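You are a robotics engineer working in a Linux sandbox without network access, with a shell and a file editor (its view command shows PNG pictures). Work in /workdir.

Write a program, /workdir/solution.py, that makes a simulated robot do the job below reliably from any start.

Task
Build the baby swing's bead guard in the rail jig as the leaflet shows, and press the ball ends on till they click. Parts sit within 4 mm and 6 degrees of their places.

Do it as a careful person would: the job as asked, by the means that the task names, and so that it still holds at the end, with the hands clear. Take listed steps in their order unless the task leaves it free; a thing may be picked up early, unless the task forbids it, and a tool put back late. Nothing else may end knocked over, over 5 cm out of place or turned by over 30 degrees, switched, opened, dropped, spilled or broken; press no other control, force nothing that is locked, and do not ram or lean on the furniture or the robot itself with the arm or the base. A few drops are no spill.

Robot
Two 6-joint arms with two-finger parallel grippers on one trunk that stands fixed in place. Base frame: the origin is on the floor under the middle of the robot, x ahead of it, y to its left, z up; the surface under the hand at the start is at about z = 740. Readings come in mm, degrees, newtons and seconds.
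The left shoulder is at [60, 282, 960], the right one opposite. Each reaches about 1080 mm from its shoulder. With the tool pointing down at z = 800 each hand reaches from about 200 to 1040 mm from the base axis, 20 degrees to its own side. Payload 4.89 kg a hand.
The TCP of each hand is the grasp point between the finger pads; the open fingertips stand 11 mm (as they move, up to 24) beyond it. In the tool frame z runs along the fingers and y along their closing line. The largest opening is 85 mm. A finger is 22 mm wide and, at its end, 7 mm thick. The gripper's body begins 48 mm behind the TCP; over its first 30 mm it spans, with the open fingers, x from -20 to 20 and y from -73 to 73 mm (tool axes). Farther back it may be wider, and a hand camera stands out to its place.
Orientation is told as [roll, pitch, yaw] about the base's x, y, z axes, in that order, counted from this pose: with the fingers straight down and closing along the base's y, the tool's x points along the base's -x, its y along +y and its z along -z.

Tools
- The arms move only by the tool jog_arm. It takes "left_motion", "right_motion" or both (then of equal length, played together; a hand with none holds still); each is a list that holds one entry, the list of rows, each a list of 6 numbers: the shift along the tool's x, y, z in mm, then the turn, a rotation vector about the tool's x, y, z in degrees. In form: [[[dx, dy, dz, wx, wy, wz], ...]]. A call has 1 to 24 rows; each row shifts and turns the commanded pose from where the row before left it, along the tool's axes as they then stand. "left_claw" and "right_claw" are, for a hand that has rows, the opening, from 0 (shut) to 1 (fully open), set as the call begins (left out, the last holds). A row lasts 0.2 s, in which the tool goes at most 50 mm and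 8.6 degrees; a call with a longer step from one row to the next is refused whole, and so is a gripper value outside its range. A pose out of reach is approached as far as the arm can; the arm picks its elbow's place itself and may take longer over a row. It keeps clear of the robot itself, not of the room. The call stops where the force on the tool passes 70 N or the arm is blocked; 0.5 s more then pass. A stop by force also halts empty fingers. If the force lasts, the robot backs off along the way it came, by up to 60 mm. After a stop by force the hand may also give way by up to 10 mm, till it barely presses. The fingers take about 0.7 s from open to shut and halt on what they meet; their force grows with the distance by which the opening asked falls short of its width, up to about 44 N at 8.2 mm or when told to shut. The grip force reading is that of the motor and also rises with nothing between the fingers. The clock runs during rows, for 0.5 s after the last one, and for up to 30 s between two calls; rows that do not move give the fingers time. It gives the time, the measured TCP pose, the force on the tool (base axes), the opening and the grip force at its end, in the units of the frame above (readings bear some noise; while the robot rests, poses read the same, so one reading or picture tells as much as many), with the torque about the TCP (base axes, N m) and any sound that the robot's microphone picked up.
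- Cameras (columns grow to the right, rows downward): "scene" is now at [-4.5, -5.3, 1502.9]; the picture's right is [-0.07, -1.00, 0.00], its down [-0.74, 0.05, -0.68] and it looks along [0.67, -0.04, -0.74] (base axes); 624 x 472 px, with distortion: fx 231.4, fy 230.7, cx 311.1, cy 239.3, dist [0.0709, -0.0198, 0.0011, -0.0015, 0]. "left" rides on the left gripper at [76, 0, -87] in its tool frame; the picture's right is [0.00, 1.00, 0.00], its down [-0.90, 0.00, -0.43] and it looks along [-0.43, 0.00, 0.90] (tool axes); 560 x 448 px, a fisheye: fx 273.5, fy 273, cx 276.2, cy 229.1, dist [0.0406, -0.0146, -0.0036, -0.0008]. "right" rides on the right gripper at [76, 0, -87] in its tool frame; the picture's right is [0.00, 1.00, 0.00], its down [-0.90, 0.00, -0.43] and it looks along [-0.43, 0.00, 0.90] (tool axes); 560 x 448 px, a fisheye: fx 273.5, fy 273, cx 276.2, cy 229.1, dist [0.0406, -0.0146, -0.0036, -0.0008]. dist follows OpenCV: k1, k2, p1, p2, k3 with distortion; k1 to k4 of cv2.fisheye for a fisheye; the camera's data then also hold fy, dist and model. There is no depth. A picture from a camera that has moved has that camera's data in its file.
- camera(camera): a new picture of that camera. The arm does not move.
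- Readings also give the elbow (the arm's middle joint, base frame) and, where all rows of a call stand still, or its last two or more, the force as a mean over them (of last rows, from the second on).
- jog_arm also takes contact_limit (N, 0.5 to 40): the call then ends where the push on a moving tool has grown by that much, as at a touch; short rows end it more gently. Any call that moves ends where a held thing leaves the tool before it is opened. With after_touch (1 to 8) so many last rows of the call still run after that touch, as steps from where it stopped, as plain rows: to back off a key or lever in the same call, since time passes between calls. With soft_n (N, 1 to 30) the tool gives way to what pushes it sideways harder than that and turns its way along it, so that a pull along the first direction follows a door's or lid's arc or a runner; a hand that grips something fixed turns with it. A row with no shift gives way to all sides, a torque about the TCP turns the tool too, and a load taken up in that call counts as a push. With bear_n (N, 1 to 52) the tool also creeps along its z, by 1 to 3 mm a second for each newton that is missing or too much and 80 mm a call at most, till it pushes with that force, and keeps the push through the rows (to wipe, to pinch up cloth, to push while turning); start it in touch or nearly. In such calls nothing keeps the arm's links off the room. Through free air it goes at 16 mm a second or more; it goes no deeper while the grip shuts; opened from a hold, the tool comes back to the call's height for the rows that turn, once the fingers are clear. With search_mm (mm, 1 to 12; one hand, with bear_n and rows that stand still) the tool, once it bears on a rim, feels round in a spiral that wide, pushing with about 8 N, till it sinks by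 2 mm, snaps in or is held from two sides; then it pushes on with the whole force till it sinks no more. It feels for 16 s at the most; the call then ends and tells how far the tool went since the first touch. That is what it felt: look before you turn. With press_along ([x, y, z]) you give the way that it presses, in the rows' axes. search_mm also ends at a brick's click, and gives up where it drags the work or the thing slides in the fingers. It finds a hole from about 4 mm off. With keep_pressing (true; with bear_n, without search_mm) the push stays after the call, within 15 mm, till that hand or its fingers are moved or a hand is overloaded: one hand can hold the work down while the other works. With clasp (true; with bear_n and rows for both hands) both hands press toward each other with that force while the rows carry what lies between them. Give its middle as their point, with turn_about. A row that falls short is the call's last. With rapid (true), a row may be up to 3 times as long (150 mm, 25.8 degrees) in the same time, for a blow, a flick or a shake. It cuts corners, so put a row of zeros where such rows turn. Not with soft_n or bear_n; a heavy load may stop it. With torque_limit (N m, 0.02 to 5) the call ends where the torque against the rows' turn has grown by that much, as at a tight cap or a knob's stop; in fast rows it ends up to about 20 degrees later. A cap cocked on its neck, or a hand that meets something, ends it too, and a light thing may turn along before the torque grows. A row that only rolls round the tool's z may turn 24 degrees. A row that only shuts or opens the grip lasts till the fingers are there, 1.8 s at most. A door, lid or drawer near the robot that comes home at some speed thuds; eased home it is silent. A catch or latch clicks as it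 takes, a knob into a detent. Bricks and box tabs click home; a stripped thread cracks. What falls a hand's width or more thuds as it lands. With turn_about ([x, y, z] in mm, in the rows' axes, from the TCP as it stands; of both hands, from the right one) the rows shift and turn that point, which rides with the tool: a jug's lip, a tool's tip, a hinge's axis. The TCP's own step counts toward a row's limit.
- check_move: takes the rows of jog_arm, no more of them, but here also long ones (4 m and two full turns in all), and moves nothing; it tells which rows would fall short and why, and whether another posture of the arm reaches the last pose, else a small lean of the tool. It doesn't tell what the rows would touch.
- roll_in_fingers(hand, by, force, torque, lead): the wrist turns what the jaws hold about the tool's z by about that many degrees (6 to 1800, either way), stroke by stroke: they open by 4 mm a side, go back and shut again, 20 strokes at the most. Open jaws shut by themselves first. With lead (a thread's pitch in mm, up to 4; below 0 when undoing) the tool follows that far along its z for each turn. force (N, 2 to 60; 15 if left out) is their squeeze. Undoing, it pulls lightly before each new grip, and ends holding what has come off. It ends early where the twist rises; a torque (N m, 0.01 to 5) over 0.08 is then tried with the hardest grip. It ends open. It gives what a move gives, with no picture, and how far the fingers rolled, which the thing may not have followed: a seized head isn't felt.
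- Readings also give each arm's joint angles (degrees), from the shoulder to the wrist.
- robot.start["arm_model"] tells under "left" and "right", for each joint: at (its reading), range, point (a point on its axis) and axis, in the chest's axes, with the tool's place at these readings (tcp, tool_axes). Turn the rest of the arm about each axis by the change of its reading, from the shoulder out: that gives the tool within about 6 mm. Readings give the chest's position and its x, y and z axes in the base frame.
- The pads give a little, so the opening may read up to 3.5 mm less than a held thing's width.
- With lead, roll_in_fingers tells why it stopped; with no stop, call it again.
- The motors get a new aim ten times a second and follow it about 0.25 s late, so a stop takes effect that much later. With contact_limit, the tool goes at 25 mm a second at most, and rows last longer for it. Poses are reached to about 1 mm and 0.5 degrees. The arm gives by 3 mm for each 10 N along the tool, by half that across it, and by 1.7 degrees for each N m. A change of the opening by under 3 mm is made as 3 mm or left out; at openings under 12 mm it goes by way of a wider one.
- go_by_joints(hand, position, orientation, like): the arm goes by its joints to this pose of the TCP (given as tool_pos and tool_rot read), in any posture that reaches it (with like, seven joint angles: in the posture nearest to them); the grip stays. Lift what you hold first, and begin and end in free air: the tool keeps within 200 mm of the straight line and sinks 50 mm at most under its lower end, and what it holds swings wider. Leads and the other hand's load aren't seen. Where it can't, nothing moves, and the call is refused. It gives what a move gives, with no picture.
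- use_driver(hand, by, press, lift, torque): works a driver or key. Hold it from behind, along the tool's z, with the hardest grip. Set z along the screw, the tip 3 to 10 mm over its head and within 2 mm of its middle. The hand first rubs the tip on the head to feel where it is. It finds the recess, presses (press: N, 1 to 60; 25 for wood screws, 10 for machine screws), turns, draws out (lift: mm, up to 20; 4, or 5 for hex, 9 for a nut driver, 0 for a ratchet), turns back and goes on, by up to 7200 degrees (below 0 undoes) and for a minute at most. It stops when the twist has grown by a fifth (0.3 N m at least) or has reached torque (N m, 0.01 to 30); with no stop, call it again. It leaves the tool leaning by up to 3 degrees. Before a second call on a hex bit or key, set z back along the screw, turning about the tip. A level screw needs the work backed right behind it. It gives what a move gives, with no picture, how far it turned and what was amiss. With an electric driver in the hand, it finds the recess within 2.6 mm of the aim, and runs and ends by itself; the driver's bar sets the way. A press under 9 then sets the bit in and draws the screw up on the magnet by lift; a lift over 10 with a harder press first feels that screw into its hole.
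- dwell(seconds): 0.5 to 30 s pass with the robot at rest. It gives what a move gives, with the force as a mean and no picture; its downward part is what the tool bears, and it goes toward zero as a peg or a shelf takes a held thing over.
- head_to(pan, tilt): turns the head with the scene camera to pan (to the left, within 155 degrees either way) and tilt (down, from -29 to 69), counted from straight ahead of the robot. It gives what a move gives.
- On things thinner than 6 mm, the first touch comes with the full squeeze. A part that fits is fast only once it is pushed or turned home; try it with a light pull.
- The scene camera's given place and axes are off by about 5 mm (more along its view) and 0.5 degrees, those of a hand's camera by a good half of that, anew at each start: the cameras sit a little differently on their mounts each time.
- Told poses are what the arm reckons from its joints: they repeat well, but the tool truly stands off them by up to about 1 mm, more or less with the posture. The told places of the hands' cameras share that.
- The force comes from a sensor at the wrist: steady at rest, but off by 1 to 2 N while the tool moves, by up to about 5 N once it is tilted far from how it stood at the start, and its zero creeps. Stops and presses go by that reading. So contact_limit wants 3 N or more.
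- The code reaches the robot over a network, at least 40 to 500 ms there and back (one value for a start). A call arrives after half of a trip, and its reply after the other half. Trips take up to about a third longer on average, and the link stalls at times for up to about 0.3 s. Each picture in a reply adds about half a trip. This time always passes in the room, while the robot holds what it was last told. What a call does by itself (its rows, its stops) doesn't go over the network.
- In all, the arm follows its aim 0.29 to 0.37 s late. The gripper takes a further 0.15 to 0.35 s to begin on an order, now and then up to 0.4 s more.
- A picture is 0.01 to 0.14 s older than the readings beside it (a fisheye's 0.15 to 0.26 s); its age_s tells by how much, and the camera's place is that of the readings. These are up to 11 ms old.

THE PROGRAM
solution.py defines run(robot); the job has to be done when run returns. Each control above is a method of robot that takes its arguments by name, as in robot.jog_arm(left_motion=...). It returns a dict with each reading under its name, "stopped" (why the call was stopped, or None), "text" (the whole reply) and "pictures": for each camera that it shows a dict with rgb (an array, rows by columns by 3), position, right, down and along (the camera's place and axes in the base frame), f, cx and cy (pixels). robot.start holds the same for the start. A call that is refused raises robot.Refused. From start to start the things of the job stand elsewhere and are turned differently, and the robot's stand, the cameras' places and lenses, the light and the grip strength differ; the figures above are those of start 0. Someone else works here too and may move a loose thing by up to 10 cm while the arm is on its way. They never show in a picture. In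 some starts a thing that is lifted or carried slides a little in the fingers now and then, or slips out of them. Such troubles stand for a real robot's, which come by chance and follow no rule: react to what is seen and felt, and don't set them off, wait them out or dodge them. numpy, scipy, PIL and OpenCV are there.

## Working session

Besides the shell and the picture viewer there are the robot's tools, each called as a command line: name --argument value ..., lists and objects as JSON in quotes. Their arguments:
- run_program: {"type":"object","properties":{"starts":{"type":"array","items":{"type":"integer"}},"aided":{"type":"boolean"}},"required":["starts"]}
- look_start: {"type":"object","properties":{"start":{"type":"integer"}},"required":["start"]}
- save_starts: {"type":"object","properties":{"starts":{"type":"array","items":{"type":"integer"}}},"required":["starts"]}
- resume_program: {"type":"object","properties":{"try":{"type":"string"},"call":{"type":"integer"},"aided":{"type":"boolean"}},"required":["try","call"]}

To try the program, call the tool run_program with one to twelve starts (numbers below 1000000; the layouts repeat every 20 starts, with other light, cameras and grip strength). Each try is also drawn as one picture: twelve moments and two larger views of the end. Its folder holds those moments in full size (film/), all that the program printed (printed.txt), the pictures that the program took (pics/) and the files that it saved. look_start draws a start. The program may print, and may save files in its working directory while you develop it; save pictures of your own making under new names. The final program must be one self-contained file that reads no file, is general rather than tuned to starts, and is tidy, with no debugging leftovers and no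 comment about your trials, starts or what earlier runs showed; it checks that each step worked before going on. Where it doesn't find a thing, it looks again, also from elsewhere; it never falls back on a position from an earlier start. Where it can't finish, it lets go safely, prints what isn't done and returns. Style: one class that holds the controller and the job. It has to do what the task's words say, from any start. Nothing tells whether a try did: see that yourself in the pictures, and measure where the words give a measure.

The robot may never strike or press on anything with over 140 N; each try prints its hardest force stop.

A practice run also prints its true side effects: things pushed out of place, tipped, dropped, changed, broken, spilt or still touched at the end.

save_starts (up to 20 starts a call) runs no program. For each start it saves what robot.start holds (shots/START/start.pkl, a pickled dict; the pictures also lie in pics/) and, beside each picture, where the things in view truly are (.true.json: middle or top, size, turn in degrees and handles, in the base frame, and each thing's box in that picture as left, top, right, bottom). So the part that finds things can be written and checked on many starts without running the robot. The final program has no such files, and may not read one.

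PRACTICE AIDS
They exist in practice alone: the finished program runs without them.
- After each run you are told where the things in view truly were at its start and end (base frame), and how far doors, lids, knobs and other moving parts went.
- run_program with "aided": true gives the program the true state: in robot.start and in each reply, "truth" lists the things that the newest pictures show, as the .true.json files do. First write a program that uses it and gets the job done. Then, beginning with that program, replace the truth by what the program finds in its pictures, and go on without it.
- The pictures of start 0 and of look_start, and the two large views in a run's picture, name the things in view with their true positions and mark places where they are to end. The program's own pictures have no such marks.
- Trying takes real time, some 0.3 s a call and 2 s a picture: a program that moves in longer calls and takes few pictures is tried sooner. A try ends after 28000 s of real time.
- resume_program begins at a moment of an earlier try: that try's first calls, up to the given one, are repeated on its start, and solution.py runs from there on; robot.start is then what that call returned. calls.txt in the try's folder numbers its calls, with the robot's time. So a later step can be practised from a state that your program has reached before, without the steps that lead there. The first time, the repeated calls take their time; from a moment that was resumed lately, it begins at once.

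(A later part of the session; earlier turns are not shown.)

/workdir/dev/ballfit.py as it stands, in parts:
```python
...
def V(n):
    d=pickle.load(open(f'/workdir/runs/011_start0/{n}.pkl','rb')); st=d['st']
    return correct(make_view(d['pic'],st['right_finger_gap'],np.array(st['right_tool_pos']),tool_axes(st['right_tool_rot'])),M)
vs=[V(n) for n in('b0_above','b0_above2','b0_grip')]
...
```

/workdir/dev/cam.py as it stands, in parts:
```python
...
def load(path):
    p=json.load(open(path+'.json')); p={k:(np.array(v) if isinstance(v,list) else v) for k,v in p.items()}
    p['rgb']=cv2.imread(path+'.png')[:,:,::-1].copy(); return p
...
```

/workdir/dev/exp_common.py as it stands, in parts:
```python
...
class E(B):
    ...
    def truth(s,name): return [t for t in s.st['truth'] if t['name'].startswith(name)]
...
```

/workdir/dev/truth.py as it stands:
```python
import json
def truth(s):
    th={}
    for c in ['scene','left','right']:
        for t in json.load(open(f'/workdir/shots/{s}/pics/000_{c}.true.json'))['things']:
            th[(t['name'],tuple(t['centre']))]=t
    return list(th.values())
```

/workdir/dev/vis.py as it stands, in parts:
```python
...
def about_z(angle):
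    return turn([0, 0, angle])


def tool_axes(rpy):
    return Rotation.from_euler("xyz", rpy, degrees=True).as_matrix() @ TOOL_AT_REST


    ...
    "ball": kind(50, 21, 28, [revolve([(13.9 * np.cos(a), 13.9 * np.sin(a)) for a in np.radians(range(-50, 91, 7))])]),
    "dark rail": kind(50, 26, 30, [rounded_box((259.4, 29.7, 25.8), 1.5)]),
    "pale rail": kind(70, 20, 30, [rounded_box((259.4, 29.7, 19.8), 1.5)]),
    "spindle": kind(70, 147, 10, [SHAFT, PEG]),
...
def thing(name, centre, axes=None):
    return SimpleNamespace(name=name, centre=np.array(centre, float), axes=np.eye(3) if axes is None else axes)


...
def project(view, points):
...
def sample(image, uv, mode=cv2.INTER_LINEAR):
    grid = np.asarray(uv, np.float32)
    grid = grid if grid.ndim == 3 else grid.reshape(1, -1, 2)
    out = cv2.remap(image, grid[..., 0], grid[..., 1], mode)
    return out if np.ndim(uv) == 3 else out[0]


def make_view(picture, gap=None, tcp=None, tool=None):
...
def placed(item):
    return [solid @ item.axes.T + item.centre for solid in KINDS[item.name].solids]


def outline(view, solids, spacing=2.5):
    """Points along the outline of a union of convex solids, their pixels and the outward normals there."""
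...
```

run_program --starts '[110,111,112,113,114,115,116,117,118,119]'

```text
start 110: the program ran to its end; ended at 29 s after 18 calls; force stops 0; side effects: none; picture: runs/014_start110/film.png
truly, at the start (base frame, mm): dark bottom rail middle [603.0, -12.0, 753.0], turned 88.0 degrees; green disc bead middle [738.0, -264.0, 748.0], turned -31.0 degrees; blue barrel bead middle [611.0, -188.0, 753.0], turned -130.0 degrees; green disc bead middle [937.0, 337.0, 748.0], turned -46.0 degrees; plain barrel bead middle [782.0, 219.0, 753.0], turned -83.0 degrees; yellow disc bead middle [779.0, 331.0, 748.0], turned 133.0 degrees; plain barrel bead middle [579.0, 193.0, 753.0], turned -114.0 degrees; red cube bead middle [447.0, 239.0, 753.0], turned -95.0 degrees; plain barrel bead middle [487.0, 375.0, 753.0], turned -101.0 degrees; red cube bead middle [588.0, 276.0, 753.0], turned 157.0 degrees; blue barrel bead middle [491.0, 72.0, 753.0], turned -3.0 degrees; red cube bead middle [497.0, 280.0, 753.0], turned 33.0 degrees; blue barrel bead middle [544.0, 6.0, 753.0], turned 150.0 degrees; pale top rail middle [815.0, 51.0, 750.0], turned -101.0 degrees; guard spindle middle [736.0, -179.0, 821.0], turned -85.0 degrees; guard spindle middle [780.0, -175.0, 821.0], turned -85.0 degrees
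truly, at the end (base frame, mm): dark bottom rail middle [603.0, -12.0, 753.0], turned 88.0 degrees; green disc bead middle [738.0, -264.0, 748.0], turned -31.0 degrees; blue barrel bead middle [611.0, -188.0, 753.0], turned -130.0 degrees; green disc bead middle [937.0, 337.0, 748.0], turned -46.0 degrees; plain barrel bead middle [782.0, 219.0, 753.0], turned -83.0 degrees; yellow disc bead middle [779.0, 331.0, 748.0], turned 133.0 degrees; plain barrel bead middle [579.0, 193.0, 753.0], turned -114.0 degrees; red cube bead middle [447.0, 239.0, 753.0], turned -95.0 degrees; plain barrel bead middle [487.0, 375.0, 753.0], turned -101.0 degrees; red cube bead middle [588.0, 276.0, 753.0], turned 157.0 degrees; blue barrel bead middle [491.0, 72.0, 753.0], turned -3.0 degrees; red cube bead middle [497.0, 280.0, 753.0], turned 33.0 degrees; blue barrel bead middle [544.0, 6.0, 753.0], turned 150.0 degrees; pale top rail middle [815.0, 51.0, 750.0], turned -101.0 degrees; guard spindle middle [736.0, -179.0, 821.0], turned -85.0 degrees; guard spindle middle [780.0, -175.0, 821.0], turned -85.0 degrees
[ 626.7  372.2 1054.4] [0.0, 0.0, 0.0] [ 542.2 -139.5 1049.7] [0.0, 0.1, 0.1]

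start 111: the program ran to its end; ended at 31 s after 18 calls; force stops 0; side effects: none; picture: runs/014_start111/film.png
truly, at the start (base frame, mm): dark bottom rail middle [427.0, -164.0, 753.0], turned -13.0 degrees; green disc bead middle [559.0, -279.0, 748.0], turned -62.0 degrees; blue barrel bead middle [528.0, -427.0, 753.0], turned -12.0 degrees; green disc bead middle [765.0, 197.0, 748.0], turned 102.0 degrees; plain barrel bead middle [494.0, 108.0, 753.0], turned -163.0 degrees; yellow disc bead middle [395.0, 105.0, 748.0], turned -83.0 degrees; plain barrel bead middle [571.0, 173.0, 753.0], turned 98.0 degrees; red cube bead middle [704.0, 180.0, 753.0], turned -44.0 degrees; plain barrel bead middle [576.0, 114.0, 753.0], turned -106.0 degrees; red cube bead middle [412.0, -67.0, 753.0], turned -102.0 degrees; blue barrel bead middle [480.0, -270.0, 753.0], turned -38.0 degrees; red cube bead middle [511.0, -19.0, 753.0], turned -111.0 degrees; blue barrel bead middle [705.0, -154.0, 753.0], turned -121.0 degrees; pale top rail middle [764.0, -69.0, 750.0], turned -93.0 degrees; guard spindle middle [661.0, -280.0, 821.0], turned -85.0 degrees; guard spindle middle [706.0, -276.0, 821.0], turned -85.0 degrees
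truly, at the end (base frame, mm): dark bottom rail middle [427.0, -164.0, 753.0], turned -13.0 degrees; green disc bead middle [559.0, -279.0, 748.0], turned -62.0 degrees; blue barrel bead middle [528.0, -427.0, 753.0], turned -12.0 degrees; green disc bead middle [765.0, 197.0, 748.0], turned 102.0 degrees; plain barrel bead middle [494.0, 108.0, 753.0], turned -163.0 degrees; yellow disc bead middle [395.0, 105.0, 748.0], turned -83.0 degrees; plain barrel bead middle [571.0, 173.0, 753.0], turned 98.0 degrees; red cube bead middle [704.0, 180.0, 753.0], turned -44.0 degrees; plain barrel bead middle [576.0, 114.0, 753.0], turned -106.0 degrees; red cube bead middle [412.0, -67.0, 753.0], turned -102.0 degrees; blue barrel bead middle [480.0, -270.0, 753.0], turned -38.0 degrees; red cube bead middle [511.0, -19.0, 753.0], turned -111.0 degrees; blue barrel bead middle [705.0, -154.0, 753.0], turned -121.0 degrees; pale top rail middle [764.0, -69.0, 750.0], turned -93.0 degrees; guard spindle middle [661.0, -280.0, 821.0], turned -85.0 degrees; guard spindle middle [706.0, -276.0, 821.0], turned -85.0 degrees
[ 529.4  183.3 1042.5] [0.0, 0.0, 0.0] [ 646.7 -299.3 1083.8] [0.0, 0.0, 0.0]

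start 112: the program ran to its end; ended at 27 s after 18 calls; force stops 0; side effects: none; picture: runs/014_start112/film.png
truly, at the start (base frame, mm): dark bottom rail middle [485.0, 102.0, 753.0], turned 97.0 degrees; green disc bead middle [707.0, -212.0, 748.0], turned 85.0 degrees; blue barrel bead middle [759.0, -325.0, 753.0], turned 73.0 degrees; green disc bead middle [387.0, 120.0, 748.0], turned 67.0 degrees; plain barrel bead middle [463.0, 362.0, 753.0], turned 35.0 degrees; yellow disc bead middle [670.0, 361.0, 748.0], turned 108.0 degrees; plain barrel bead middle [422.0, 298.0, 753.0], turned -52.0 degrees; red cube bead middle [654.0, 250.0, 753.0], turned 112.0 degrees; plain barrel bead middle [774.0, 311.0, 753.0], turned 147.0 degrees; red cube bead middle [596.0, 278.0, 753.0], turned 168.0 degrees; blue barrel bead middle [416.0, -171.0, 753.0], turned 39.0 degrees; red cube bead middle [711.0, 204.0, 753.0], turned 125.0 degrees; blue barrel bead middle [486.0, -63.0, 753.0], turned 13.0 degrees; pale top rail middle [693.0, 25.0, 750.0], turned -98.0 degrees; guard spindle middle [551.0, -191.0, 821.0], turned -92.0 degrees; guard spindle middle [595.0, -192.0, 821.0], turned -92.0 degrees
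truly, at the end (base frame, mm): dark bottom rail middle [485.0, 102.0, 753.0], turned 97.0 degrees; green disc bead middle [707.0, -212.0, 748.0], turned 85.0 degrees; blue barrel bead middle [759.0, -325.0, 753.0], turned 73.0 degrees; green disc bead middle [387.0, 120.0, 748.0], turned 67.0 degrees; plain barrel bead middle [463.0, 362.0, 753.0], turned 35.0 degrees; yellow disc bead middle [670.0, 361.0, 748.0], turned 108.0 degrees; plain barrel bead middle [422.0, 298.0, 753.0], turned -52.0 degrees; red cube bead middle [654.0, 250.0, 753.0], turned 112.0 degrees; plain barrel bead middle [774.0, 311.0, 753.0], turned 147.0 degrees; red cube bead middle [596.0, 278.0, 753.0], turned 168.0 degrees; blue barrel bead middle [416.0, -171.0, 753.0], turned 39.0 degrees; red cube bead middle [711.0, 204.0, 753.0], turned 125.0 degrees; blue barrel bead middle [486.0, -63.0, 753.0], turned 13.0 degrees; pale top rail middle [693.0, 25.0, 750.0], turned -98.0 degrees; guard spindle middle [551.0, -191.0, 821.0], turned -92.0 degrees; guard spindle middle [595.0, -192.0, 821.0], turned -92.0 degrees
[497.  358.5 988.5] [0.0, -0.1, -0.1] [ 630.5 -193.  1081. ] [0.0, 0.0, 0.0]

start 113: the program ran to its end; ended at 30 s after 18 calls; force stops 0; side effects: none; picture: runs/014_start113/film.png
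truly, at the start (base frame, mm): dark bottom rail middle [415.0, -115.0, 753.0], turned -173.0 degrees; green disc bead middle [567.0, -187.0, 748.0], turned -79.0 degrees; blue barrel bead middle [723.0, -336.0, 753.0], turned 128.0 degrees; green disc bead middle [738.0, 264.0, 748.0], turned 131.0 degrees; plain barrel bead middle [615.0, 349.0, 753.0], turned -100.0 degrees; yellow disc bead middle [836.0, 342.0, 748.0], turned 97.0 degrees; plain barrel bead middle [524.0, 114.0, 753.0], turned -45.0 degrees; red cube bead middle [534.0, 375.0, 753.0], turned 112.0 degrees; plain barrel bead middle [481.0, 216.0, 753.0], turned 55.0 degrees; red cube bead middle [735.0, 371.0, 753.0], turned 44.0 degrees; blue barrel bead middle [480.0, 49.0, 753.0], turned -139.0 degrees; red cube bead middle [578.0, 234.0, 753.0], turned -60.0 degrees; blue barrel bead middle [559.0, -371.0, 753.0], turned -69.0 degrees; pale top rail middle [757.0, 30.0, 750.0], turned -89.0 degrees; guard spindle middle [693.0, -204.0, 821.0], turned -89.0 degrees; guard spindle middle [738.0, -203.0, 821.0], turned -89.0 degrees
truly, at the end (base frame, mm): dark bottom rail middle [415.0, -115.0, 753.0], turned -173.0 degrees; green disc bead middle [567.0, -187.0, 748.0], turned -79.0 degrees; blue barrel bead middle [723.0, -336.0, 753.0], turned 128.0 degrees; green disc bead middle [738.0, 264.0, 748.0], turned 131.0 degrees; plain barrel bead middle [615.0, 349.0, 753.0], turned -100.0 degrees; yellow disc bead middle [836.0, 342.0, 748.0], turned 97.0 degrees; plain barrel bead middle [524.0, 114.0, 753.0], turned -45.0 degrees; red cube bead middle [534.0, 375.0, 753.0], turned 112.0 degrees; plain barrel bead middle [481.0, 216.0, 753.0], turned 55.0 degrees; red cube bead middle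 [735.0, 371.0, 753.0], turned 44.0 degrees; blue barrel bead middle [480.0, 49.0, 753.0], turned -139.0 degrees; red cube bead middle [578.0, 234.0, 753.0], turned -60.0 degrees; blue barrel bead middle [559.0, -371.0, 753.0], turned -69.0 degrees; pale top rail middle [757.0, 30.0, 750.0], turned -89.0 degrees; guard spindle middle [693.0, -204.0, 821.0], turned -89.0 degrees; guard spindle middle [738.0, -203.0, 821.0], turned -89.0 degrees
[ 536.3  163.8 1032.9] [0.0, 0.0, 0.0] [ 669.6 -364.1 1034.2] [-0.1, 0.0, 0.2]

start 114: the program ran to its end; ended at 29 s after 18 calls; force stops 0; side effects: none; picture: runs/014_start114/film.png
truly, at the start (base frame, mm): dark bottom rail middle [573.0, -87.0, 753.0], turned -88.0 degrees; green disc bead middle [399.0, -189.0, 748.0], turned 143.0 degrees; blue barrel bead middle [849.0, -344.0, 753.0], turned 92.0 degrees; green disc bead middle [600.0, 161.0, 748.0], turned -57.0 degrees; plain barrel bead middle [714.0, 229.0, 753.0], turned -97.0 degrees; yellow disc bead middle [444.0, 225.0, 748.0], turned 35.0 degrees; plain barrel bead middle [488.0, -80.0, 753.0], turned -63.0 degrees; red cube bead middle [808.0, 106.0, 753.0], turned -91.0 degrees; plain barrel bead middle [835.0, 216.0, 753.0], turned 84.0 degrees; red cube bead middle [432.0, -72.0, 753.0], turned -84.0 degrees; blue barrel bead middle [494.0, -183.0, 753.0], turned 176.0 degrees; red cube bead middle [774.0, 194.0, 753.0], turned 80.0 degrees; blue barrel bead middle [788.0, -428.0, 753.0], turned 39.0 degrees; pale top rail middle [790.0, -63.0, 750.0], turned -91.0 degrees; guard spindle middle [647.0, -283.0, 821.0], turned -104.0 degrees; guard spindle middle [691.0, -294.0, 821.0], turned -104.0 degrees
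truly, at the end (base frame, mm): dark bottom rail middle [573.0, -87.0, 753.0], turned -88.0 degrees; green disc bead middle [399.0, -189.0, 748.0], turned 143.0 degrees; blue barrel bead middle [849.0, -344.0, 753.0], turned 92.0 degrees; green disc bead middle [600.0, 161.0, 748.0], turned -57.0 degrees; plain barrel bead middle [714.0, 229.0, 753.0], turned -97.0 degrees; yellow disc bead middle [444.0, 225.0, 748.0], turned 35.0 degrees; plain barrel bead middle [488.0, -80.0, 753.0], turned -63.0 degrees; red cube bead middle [808.0, 106.0, 753.0], turned -91.0 degrees; plain barrel bead middle [835.0, 216.0, 753.0], turned 84.0 degrees; red cube bead middle [432.0, -72.0, 753.0], turned -84.0 degrees; blue barrel bead middle [494.0, -183.0, 753.0], turned 176.0 degrees; red cube bead middle [774.0, 194.0, 753.0], turned 80.0 degrees; blue barrel bead middle [788.0, -428.0, 753.0], turned 39.0 degrees; pale top rail middle [790.0, -63.0, 750.0], turned -91.0 degrees; guard spindle middle [647.0, -283.0, 821.0], turned -104.0 degrees; guard spindle middle [691.0, -294.0, 821.0], turned -104.0 degrees
[ 642.8  157.5 1000.3] [0.0, 0.0, 0.1] [ 565.1 -264.3 1091.4] [0.0, 0.0, 0.0]

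start 115: the program ran to its end; ended at 31 s after 18 calls; force stops 0; side effects: none; picture: runs/014_start115/film.png
truly, at the start (base frame, mm): dark bottom rail middle [486.0, -19.0, 753.0], turned -91.0 degrees; green disc bead middle [459.0, -246.0, 748.0], turned 56.0 degrees; blue barrel bead middle [596.0, -300.0, 753.0], turned 61.0 degrees; green disc bead middle [591.0, 227.0, 748.0], turned 70.0 degrees; plain barrel bead middle [485.0, 178.0, 753.0], turned -126.0 degrees; yellow disc bead middle [357.0, -107.0, 748.0], turned -173.0 degrees; plain barrel bead middle [332.0, 146.0, 753.0], turned 91.0 degrees; red cube bead middle [382.0, 90.0, 753.0], turned 75.0 degrees; plain barrel bead middle [767.0, 272.0, 753.0], turned -32.0 degrees; red cube bead middle [398.0, 231.0, 753.0], turned -65.0 degrees; blue barrel bead middle [860.0, -357.0, 753.0], turned -114.0 degrees; red cube bead middle [671.0, 231.0, 753.0], turned -103.0 degrees; blue barrel bead middle [416.0, -330.0, 753.0], turned -15.0 degrees; pale top rail middle [691.0, 58.0, 750.0], turned -94.0 degrees; guard spindle middle [697.0, -260.0, 821.0], turned -79.0 degrees; guard spindle middle [741.0, -252.0, 821.0], turned -79.0 degrees
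truly, at the end (base frame, mm): dark bottom rail middle [486.0, -19.0, 753.0], turned -91.0 degrees; green disc bead middle [459.0, -246.0, 748.0], turned 56.0 degrees; blue barrel bead middle [596.0, -300.0, 753.0], turned 61.0 degrees; green disc bead middle [591.0, 227.0, 748.0], turned 70.0 degrees; plain barrel bead middle [485.0, 178.0, 753.0], turned -126.0 degrees; yellow disc bead middle [357.0, -107.0, 748.0], turned -173.0 degrees; plain barrel bead middle [332.0, 146.0, 753.0], turned 91.0 degrees; red cube bead middle [382.0, 90.0, 753.0], turned 75.0 degrees; plain barrel bead middle [767.0, 272.0, 753.0], turned -32.0 degrees; red cube bead middle [398.0, 231.0, 753.0], turned -65.0 degrees; blue barrel bead middle [860.0, -357.0, 753.0], turned -114.0 degrees; red cube bead middle [671.0, 231.0, 753.0], turned -103.0 degrees; blue barrel bead middle [416.0, -330.0, 753.0], turned -15.0 degrees; pale top rail middle [691.0, 58.0, 750.0], turned -94.0 degrees; guard spindle middle [697.0, -260.0, 821.0], turned -79.0 degrees; guard spindle middle [741.0, -252.0, 821.0], turned -79.0 degrees
[ 510.5  231.3 1043.4] [0.0, 0.0, 0.0] [ 611.3 -234.8  997.3] [0.1, 0.0, 0.0]

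start 116: the program ran to its end; ended at 27 s after 18 calls; force stops 0; side effects: none; picture: runs/014_start116/film.png
truly, at the start (base frame, mm): dark bottom rail middle [407.0, 106.0, 753.0], turned 176.0 degrees; green disc bead middle [457.0, 8.0, 748.0], turned 179.0 degrees; blue barrel bead middle [379.0, -21.0, 753.0], turned 99.0 degrees; green disc bead middle [654.0, 222.0, 748.0], turned -82.0 degrees; plain barrel bead middle [490.0, 216.0, 753.0], turned 15.0 degrees; yellow disc bead middle [781.0, 346.0, 748.0], turned 164.0 degrees; plain barrel bead middle [413.0, 204.0, 753.0], turned -148.0 degrees; red cube bead middle [532.0, 330.0, 753.0], turned -99.0 degrees; plain barrel bead middle [600.0, 315.0, 753.0], turned -19.0 degrees; red cube bead middle [524.0, -104.0, 753.0], turned -61.0 degrees; blue barrel bead middle [445.0, -175.0, 753.0], turned 154.0 degrees; red cube bead middle [405.0, 349.0, 753.0], turned -25.0 degrees; blue barrel bead middle [632.0, -349.0, 753.0], turned 137.0 degrees; pale top rail middle [721.0, -42.0, 750.0], turned -92.0 degrees; guard spindle middle [563.0, -184.0, 821.0], turned -82.0 degrees; guard spindle middle [608.0, -178.0, 821.0], turned -82.0 degrees
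truly, at the end (base frame, mm): dark bottom rail middle [407.0, 106.0, 753.0], turned 176.0 degrees; green disc bead middle [457.0, 8.0, 748.0], turned 179.0 degrees; blue barrel bead middle [379.0, -21.0, 753.0], turned 99.0 degrees; green disc bead middle [654.0, 222.0, 748.0], turned -82.0 degrees; plain barrel bead middle [490.0, 216.0, 753.0], turned 15.0 degrees; yellow disc bead middle [781.0, 346.0, 748.0], turned 164.0 degrees; plain barrel bead middle [413.0, 204.0, 753.0], turned -148.0 degrees; red cube bead middle [532.0, 330.0, 753.0], turned -99.0 degrees; plain barrel bead middle [600.0, 315.0, 753.0], turned -19.0 degrees; red cube bead middle [524.0, -104.0, 753.0], turned -61.0 degrees; blue barrel bead middle [445.0, -175.0, 753.0], turned 154.0 degrees; red cube bead middle [405.0, 349.0, 753.0], turned -25.0 degrees; blue barrel bead middle [632.0, -349.0, 753.0], turned 137.0 degrees; pale top rail middle [721.0, -42.0, 750.0], turned -92.0 degrees; guard spindle middle [563.0, -184.0, 821.0], turned -82.0 degrees; guard spindle middle [608.0, -178.0, 821.0], turned -82.0 degrees
[ 509.1  234.5 1079.2] [-0.1, -0.2, 0.0] [ 643.2 -294.   999.5] [0.0, 0.0, 0.0]

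start 117: the program ran to its end; ended at 29 s after 18 calls; force stops 0; side effects: none; picture: runs/014_start117/film.png
truly, at the start (base frame, mm): dark bottom rail middle [406.0, 28.0, 753.0], turned -103.0 degrees; green disc bead middle [755.0, -397.0, 748.0], turned 64.0 degrees; blue barrel bead middle [724.0, -227.0, 753.0], turned 65.0 degrees; green disc bead middle [442.0, 322.0, 748.0], turned -175.0 degrees; plain barrel bead middle [709.0, 299.0, 753.0], turned -9.0 degrees; yellow disc bead middle [638.0, 226.0, 748.0], turned 37.0 degrees; plain barrel bead middle [884.0, 286.0, 753.0], turned -57.0 degrees; red cube bead middle [615.0, 316.0, 753.0], turned 14.0 degrees; plain barrel bead middle [565.0, 260.0, 753.0], turned 54.0 degrees; red cube bead middle [592.0, 157.0, 753.0], turned 125.0 degrees; blue barrel bead middle [655.0, -400.0, 753.0], turned -16.0 degrees; red cube bead middle [500.0, 110.0, 753.0], turned -62.0 degrees; blue barrel bead middle [320.0, -326.0, 753.0], turned -95.0 degrees; pale top rail middle [689.0, -54.0, 750.0], turned -78.0 degrees; guard spindle middle [530.0, -281.0, 821.0], turned -90.0 degrees; guard spindle middle [575.0, -281.0, 821.0], turned -90.0 degrees
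truly, at the end (base frame, mm): dark bottom rail middle [406.0, 28.0, 753.0], turned -103.0 degrees; green disc bead middle [755.0, -397.0, 748.0], turned 64.0 degrees; blue barrel bead middle [724.0, -227.0, 753.0], turned 65.0 degrees; green disc bead middle [442.0, 322.0, 748.0], turned -175.0 degrees; plain barrel bead middle [709.0, 299.0, 753.0], turned -9.0 degrees; yellow disc bead middle [638.0, 226.0, 748.0], turned 37.0 degrees; plain barrel bead middle [884.0, 286.0, 753.0], turned -57.0 degrees; red cube bead middle [615.0, 316.0, 753.0], turned 14.0 degrees; plain barrel bead middle [565.0, 260.0, 753.0], turned 54.0 degrees; red cube bead middle [592.0, 157.0, 753.0], turned 125.0 degrees; blue barrel bead middle [655.0, -400.0, 753.0], turned -16.0 degrees; red cube bead middle [500.0, 110.0, 753.0], turned -62.0 degrees; blue barrel bead middle [320.0, -326.0, 753.0], turned -95.0 degrees; pale top rail middle [689.0, -54.0, 750.0], turned -78.0 degrees; guard spindle middle [530.0, -281.0, 821.0], turned -90.0 degrees; guard spindle middle [575.0, -281.0, 821.0], turned -90.0 degrees
[ 661.4  203.3 1051.2] [0.0, 0.0, 0.1] [ 639.1 -348.  1047.7] [0.0, 0.0, 0.1]

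start 118: the program ran to its end; ended at 29 s after 18 calls; force stops 0; side effects: none; picture: runs/014_start118/film.png
truly, at the start (base frame, mm): dark bottom rail middle [668.0, -21.0, 753.0], turned -95.0 degrees; green disc bead middle [664.0, -204.0, 748.0], turned 130.0 degrees; blue barrel bead middle [528.0, -412.0, 753.0], turned 67.0 degrees; green disc bead middle [620.0, 191.0, 748.0], turned 52.0 degrees; plain barrel bead middle [427.0, 106.0, 753.0], turned 78.0 degrees; yellow disc bead middle [540.0, -5.0, 748.0], turned -114.0 degrees; plain barrel bead middle [778.0, 282.0, 753.0], turned 13.0 degrees; red cube bead middle [921.0, 188.0, 753.0], turned -139.0 degrees; plain barrel bead middle [799.0, 182.0, 753.0], turned -155.0 degrees; red cube bead middle [872.0, 281.0, 753.0], turned -26.0 degrees; blue barrel bead middle [586.0, -67.0, 753.0], turned -147.0 degrees; red cube bead middle [696.0, 144.0, 753.0], turned -48.0 degrees; blue barrel bead middle [448.0, -327.0, 753.0], turned -28.0 degrees; pale top rail middle [848.0, -5.0, 750.0], turned -81.0 degrees; guard spindle middle [775.0, -304.0, 821.0], turned -77.0 degrees; guard spindle middle [819.0, -295.0, 821.0], turned -77.0 degrees
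truly, at the end (base frame, mm): dark bottom rail middle [668.0, -21.0, 753.0], turned -95.0 degrees; green disc bead middle [664.0, -204.0, 748.0], turned 130.0 degrees; blue barrel bead middle [528.0, -412.0, 753.0], turned 67.0 degrees; green disc bead middle [620.0, 191.0, 748.0], turned 52.0 degrees; plain barrel bead middle [427.0, 106.0, 753.0], turned 78.0 degrees; yellow disc bead middle [540.0, -5.0, 748.0], turned -114.0 degrees; plain barrel bead middle [778.0, 282.0, 753.0], turned 13.0 degrees; red cube bead middle [921.0, 188.0, 753.0], turned -139.0 degrees; plain barrel bead middle [799.0, 182.0, 753.0], turned -155.0 degrees; red cube bead middle [872.0, 281.0, 753.0], turned -26.0 degrees; blue barrel bead middle [586.0, -67.0, 753.0], turned -147.0 degrees; red cube bead middle [696.0, 144.0, 753.0], turned -48.0 degrees; blue barrel bead middle [448.0, -327.0, 753.0], turned -28.0 degrees; pale top rail middle [848.0, -5.0, 750.0], turned -81.0 degrees; guard spindle middle [775.0, -304.0, 821.0], turned -77.0 degrees; guard spindle middle [819.0, -295.0, 821.0], turned -77.0 degrees
[ 523.1  201.2 1008.2] [0.0, 0.0, 0.1] [ 657.6 -355.4 1059.1] [-0.2, -0.1, 0.1]

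start 119: the program ran to its end; ended at 30 s after 18 calls; force stops 0; side effects: none; picture: runs/014_start119/film.png
truly, at the start (base frame, mm): dark bottom rail middle [399.0, -97.0, 753.0], turned -173.0 degrees; green disc bead middle [592.0, -296.0, 748.0], turned -8.0 degrees; blue barrel bead middle [413.0, -357.0, 753.0], turned 42.0 degrees; green disc bead middle [478.0, 8.0, 748.0], turned 154.0 degrees; plain barrel bead middle [301.0, -25.0, 753.0], turned -96.0 degrees; yellow disc bead middle [418.0, 212.0, 748.0], turned -174.0 degrees; plain barrel bead middle [335.0, 66.0, 753.0], turned -147.0 degrees; red cube bead middle [541.0, 189.0, 753.0], turned -177.0 degrees; plain barrel bead middle [631.0, 174.0, 753.0], turned 143.0 degrees; red cube bead middle [513.0, 111.0, 753.0], turned 54.0 degrees; blue barrel bead middle [484.0, -276.0, 753.0], turned -118.0 degrees; red cube bead middle [638.0, 237.0, 753.0], turned 124.0 degrees; blue barrel bead middle [756.0, -400.0, 753.0], turned 169.0 degrees; pale top rail middle [689.0, -6.0, 750.0], turned -92.0 degrees; guard spindle middle [673.0, -315.0, 821.0], turned -76.0 degrees; guard spindle middle [716.0, -304.0, 821.0], turned -76.0 degrees
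truly, at the end (base frame, mm): dark bottom rail middle [399.0, -97.0, 753.0], turned -173.0 degrees; green disc bead middle [592.0, -296.0, 748.0], turned -8.0 degrees; blue barrel bead middle [413.0, -357.0, 753.0], turned 42.0 degrees; green disc bead middle [478.0, 8.0, 748.0], turned 154.0 degrees; plain barrel bead middle [301.0, -25.0, 753.0], turned -96.0 degrees; yellow disc bead middle [418.0, 212.0, 748.0], turned -174.0 degrees; plain barrel bead middle [335.0, 66.0, 753.0], turned -147.0 degrees; red cube bead middle [541.0, 189.0, 753.0], turned -177.0 degrees; plain barrel bead middle [631.0, 174.0, 753.0], turned 143.0 degrees; red cube bead middle [513.0, 111.0, 753.0], turned 54.0 degrees; blue barrel bead middle [484.0, -276.0, 753.0], turned -118.0 degrees; red cube bead middle [638.0, 237.0, 753.0], turned 124.0 degrees; blue barrel bead middle [756.0, -400.0, 753.0], turned 169.0 degrees; pale top rail middle [689.0, -6.0, 750.0], turned -92.0 degrees; guard spindle middle [673.0, -315.0, 821.0], turned -76.0 degrees; guard spindle middle [716.0, -304.0, 821.0], turned -76.0 degrees
[550.3 106.6 989.6] [0.0, 0.0, 0.0] [ 549.2 -449.9 1025.7] [0.0, 0.0, 0.0]
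```

```bash
cd /workdir; cat > dev/data.py <<'EOF'
import sys,pickle,glob; sys.path.insert(0,'/workdir/dev')
import numpy as np
from truth import truth
def raw(s):
    d=glob.glob(f'/workdir/runs/01[34]_start{100+s}')[0]
    return [(h,pickle.load(open(f'{d}/{h}{i}.pkl','rb'))) for h in('left','right') for i in range(3)]
EOF
python - <<'EOF'
import sys; sys.path.insert(0,'/workdir/dev')
from data import *; from vis import *
for s in (6,):
    ims=[d['pic']['rgb'][::-1,::-1] for h,d in raw(s)]
    cv2.imwrite('v.png',np.vstack([np.hstack(ims[:3]),np.hstack(ims[3:])])[:,:,::-1])
EOF
```

```text
(no output)
```

View /workdir/v.png

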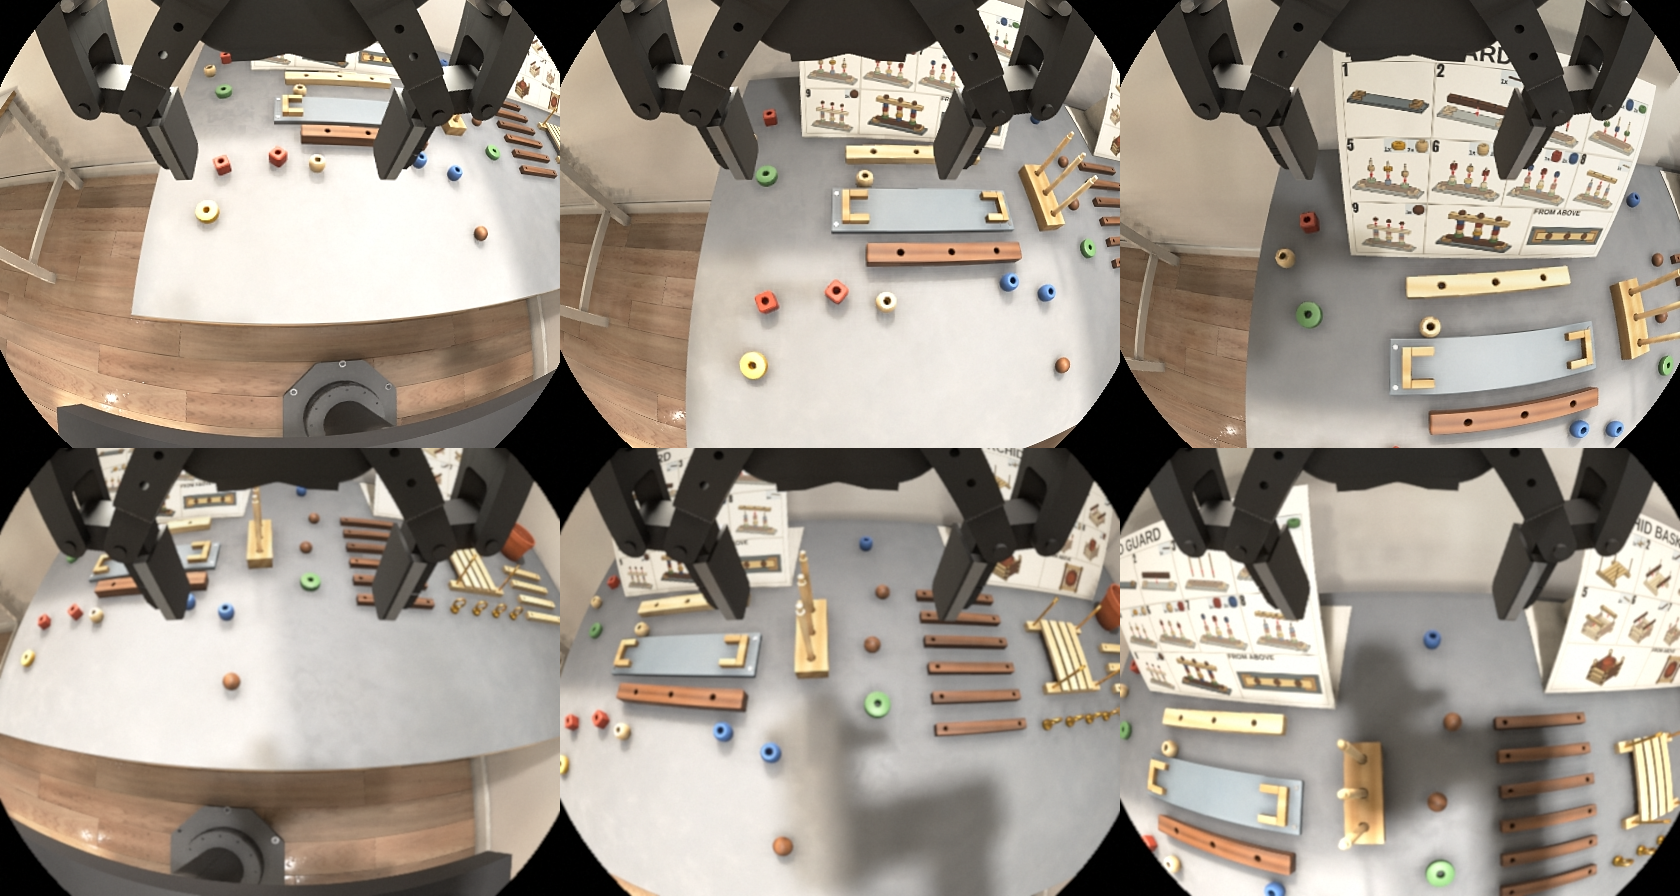

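```bash
cd /workdir; cat > dev/stats.py <<'EOF'
import sys; sys.path.insert(0,'/workdir/dev')
from data import *; from vis import *
import matplotlib; matplotlib.use('Agg'); import matplotlib.pyplot as plt
def views(s): return [make_view(d['pic'],d['st'][h+'_finger_gap'],np.array(d['st'][h+'_tool_pos']),tool_axes(d['st'][h+'_tool_rot'])) for h,d in raw(s)]
def chroma(v):
    r,g,b=np.moveaxis(np.log(v.rgb+10),-1,0); c=np.dstack([r-g,(r+g)/2-b,(r+g+b)/3])
    P=np.array([[x,y,740] for x in range(350,800,15) for y in range(-380,380,15)],float); uv=project(v,P); ok=sample(v.open,uv,cv2.INTER_NEAREST)>0
    return c-np.median(sample(c,uv[ok]),0)
R=[]
for s in range(20):
    V=views(s)
    for v in V: v.c=chroma(v)
    for t in truth(s):
        n=t['name']; k=n.split()[0]
        if k=='guard': continue
        k={'dark':'dark rail','pale':'pale rail'}.get(k,k)
        for v in V:
            it=thing(k,t['centre'],about_z(t['yaw']))
            d=v.origin-it.centre; ob=np.degrees(np.arctan2(np.hypot(*d[:2]),d[2]))
            if ob>48: continue
            f=fit([v],it,[6,6,0,0,0,3*(k in('red','dark rail','pale rail'))],reaches=(6,4,2,2))
            if f.seen<.95: continue
            _,uv,_=outline(v,placed(f)); c=uv.mean(0)
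            px=np.vstack([c+(uv-c)*q for q in(.55,.7,.8)]) if 'rail' not in k else np.vstack([c+(uv-c)*q for q in(.3,.5,.7)])
            col=np.median(sample(v.c,px),0)
            R.append((s,k,ob,f.support,*col,np.linalg.norm(f.centre-it.centre)))
pickle.dump(R,open('dev/stats.pkl','wb'))
fig,ax=plt.subplots(1,3,figsize=(18,6))
for k,c in zip(['green','yellow','blue','plain','red','dark rail','pale rail'],['g','gold','b','tan','r','saddlebrown','gray']):
    A=np.array([r[2:] for r in R if r[1]==k]); hue=np.degrees(np.arctan2(A[:,3],A[:,2])); sat=np.hypot(A[:,2],A[:,3])
    print(k,len(A),'sup',np.percentile(A[:,1],[0,5,50]).round(2),'hue',np.percentile(hue,[0,5,50,95,100]).round(),'sat',np.percentile(sat,[0,5,50,95,100]).round(2),'lum',np.percentile(A[:,4],[0,5,50,95,100]).round(2),'err',np.percentile(A[:,5],[50,100]).round(1))
    if k!='blue': ax[0].scatter(hue,sat,c=c,s=8); ax[1].scatter(A[:,4],sat,c=c,s=8); ax[2].scatter(hue,A[:,4],c=c,s=8)
plt.tight_layout(); plt.savefig('v.png',dpi=80)
EOF
python -c "import matplotlib" && time python dev/stats.py
```

```text
Traceback (most recent call last):
  File "<string>", line 1, in <module>
    import matplotlib
ModuleNotFoundError: No module named 'matplotlib'
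```

```bash
cd /workdir; python - <<'EOF'
s=open('dev/stats.py').read()
s=s.replace("import matplotlib; matplotlib.use('Agg'); import matplotlib.pyplot as plt\n","")
s=s[:s.index('fig,ax')]+'''im=np.full((600,1500,3),255,np.uint8)
for k,c in zip(['green','yellow','blue','plain','red','dark rail','pale rail'],[(0,160,0),(0,200,255),(255,0,0),(255,150,150),(0,0,255),(20,60,120),(128,128,128)]):
    A=np.array([r[2:] for r in R if r[1]==k]); hue=np.degrees(np.arctan2(A[:,3],A[:,2])); sat=np.hypot(A[:,2],A[:,3])
    print(k,len(A),'sup',np.percentile(A[:,1],[0,5,50]).round(2),'hue',np.percentile(hue,[0,5,50,95,100]).round(),'sat',np.percentile(sat,[0,5,50,95,100]).round(2),'lum',np.percentile(A[:,4],[0,5,50,95,100]).round(2),'err',np.percentile(A[:,5],[50,100]).round(1))
    if k!='blue':
        for h,q,l in zip(hue,sat,A[:,4]):
            cv2.circle(im,(int(h*4.5),int(590-q*450)),3,c,-1); cv2.circle(im,(int(1200+l*350),int(590-q*450)),3,c,-1)
for h in range(0,160,10): cv2.putText(im,str(h),(int(h*4.5),595),0,.4,0)
for q in np.arange(0,1.3,.1): cv2.putText(im,'%.1f'%q,(0,int(590-q*450)),0,.4,0)
for l in np.arange(-1,.9,.2): cv2.putText(im,'%.1f'%l,(int(1200+l*350),595),0,.4,0)
cv2.imwrite('v.png',im)
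'''
open('dev/stats.py','w').write(s)
EOF
time python dev/stats.py
```

```text
green 105 sup [0.5  0.58 0.92] hue [127. 134. 139. 144. 145.] sat [0.06 0.27 0.33 0.37 0.38] lum [-0.64 -0.4  -0.04  0.17  0.26] err [3.1 8.1]
yellow 51 sup [0.68 0.79 1.  ] hue [ 75.  77.  82.  97. 121.] sat [0.09 0.33 0.62 1.04 1.11] lum [-0.67 -0.18  0.13  0.29  0.45] err [3.1 8.3]
blue 146 sup [0.76 0.86 1.  ] hue [-124. -121. -119. -116. -114.] sat [0.27 0.37 0.49 0.54 0.57] lum [-0.94 -0.61 -0.36 -0.09  0.14] err [3.1 8.2]
plain 151 sup [0.45 0.79 1.  ] hue [ 57.  66.  70.  84. 142.] sat [0.04 0.16 0.32 0.39 0.43] lum [-0.34 -0.14  0.12  0.32  0.53] err [ 2.9 11.5]
red 148 sup [0.43 0.78 0.97] hue [34. 36. 38. 39. 41.] sat [0.24 0.59 0.76 0.89 0.91] lum [-1.12 -0.85 -0.36 -0.01  0.18] err [ 2.9 10. ]
dark rail 50 sup [0.49 0.61 0.92] hue [46. 48. 51. 53. 54.] sat [0.25 0.31 0.4  0.5  0.56] lum [-0.8  -0.66 -0.2  -0.02  0.01] err [3.1 9.5]
pale rail 64 sup [0.5  0.55 0.93] hue [ 47.  68.  74.  99. 174.] sat [0.02 0.11 0.24 0.37 0.4 ] lum [0.03 0.23 0.34 0.44 0.49] err [ 2.9 10.7]
real	0m6.219s
user	0m5.614s
sys	0m0.205s
```

View /workdir/v.png

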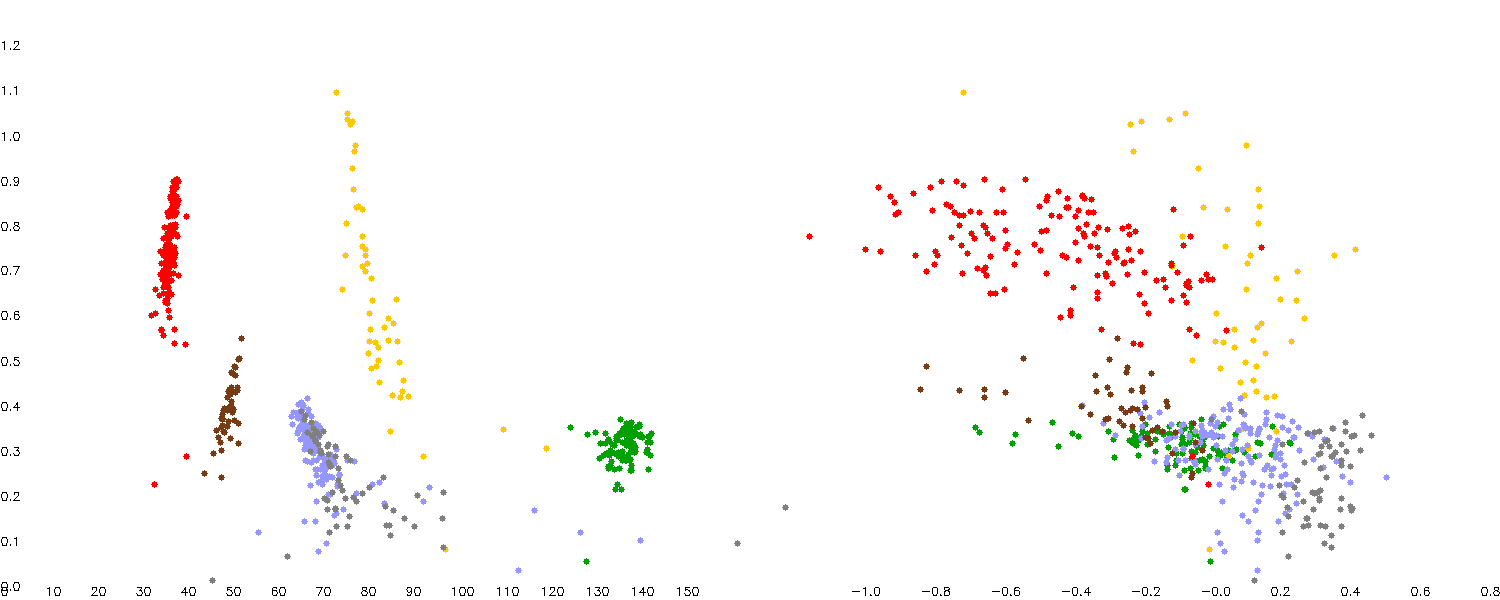

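```bash
cd /workdir; python - <<'EOF'
import sys; sys.path.insert(0,'/workdir/dev')
from data import *; from vis import *
R=pickle.load(open('dev/stats.pkl','rb'))
print([(r[0],r[1],round(float(np.hypot(r[4],r[5])),2)) for r in R if np.hypot(r[4],r[5])<.13])
rows=[]
for s in range(20):
    V=[make_view(d['pic']) for h,d in raw(s)]
    rows.append((s,[int((v.rgb.min(2)>245).mean()*100) for v in V]))
print(rows)
EOF
```

```text
[(0, 'pale rail', 0.09), (6, 'plain', 0.04), (6, 'yellow', 0.09), (8, 'plain', 0.11), (8, 'plain', 0.13), (8, 'pale rail', 0.1), (12, 'pale rail', 0.13), (14, 'green', 0.06), (14, 'plain', 0.13), (19, 'plain', 0.09), (19, 'plain', 0.1), (19, 'pale rail', 0.12), (19, 'pale rail', 0.07), (19, 'pale rail', 0.02)]
[(0, [0, 0, 0, 0, 0, 7]), (1, [0, 0, 0, 1, 9, 12]), (2, [0, 0, 0, 0, 3, 1]), (3, [0, 0, 0, 0, 0, 0]), (4, [0, 0, 0, 0, 0, 5]), (5, [0, 0, 0, 0, 0, 0]), (6, [7, 0, 0, 0, 0, 3]), (7, [0, 0, 0, 0, 0, 0]), (8, [0, 0, 0, 0, 0, 3]), (9, [0, 0, 0, 0, 0, 1]), (10, [0, 0, 0, 1, 5, 3]), (11, [0, 0, 0, 2, 7, 10]), (12, [0, 1, 0, 3, 10, 6]), (13, [1, 0, 8, 0, 4, 0]), (14, [0, 1, 0, 4, 11, 14]), (15, [0, 0, 0, 0, 0, 0]), (16, [2, 3, 11, 1, 0, 0]), (17, [0, 0, 0, 1, 0, 0]), (18, [0, 0, 0, 0, 0, 2]), (19, [0, 1, 8, 23, 18, 40])]
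```

```bash
cd /workdir; python - <<'EOF'
import sys; sys.path.insert(0,'/workdir/dev')
from data import *; from vis import *
ims=[d['pic']['rgb'][::-1,::-1] for h,d in raw(19)]
cv2.imwrite('v.png',np.vstack([np.hstack(ims[:3]),np.hstack(ims[3:])])[:,:,::-1])
EOF
```

```text
(no output)
```

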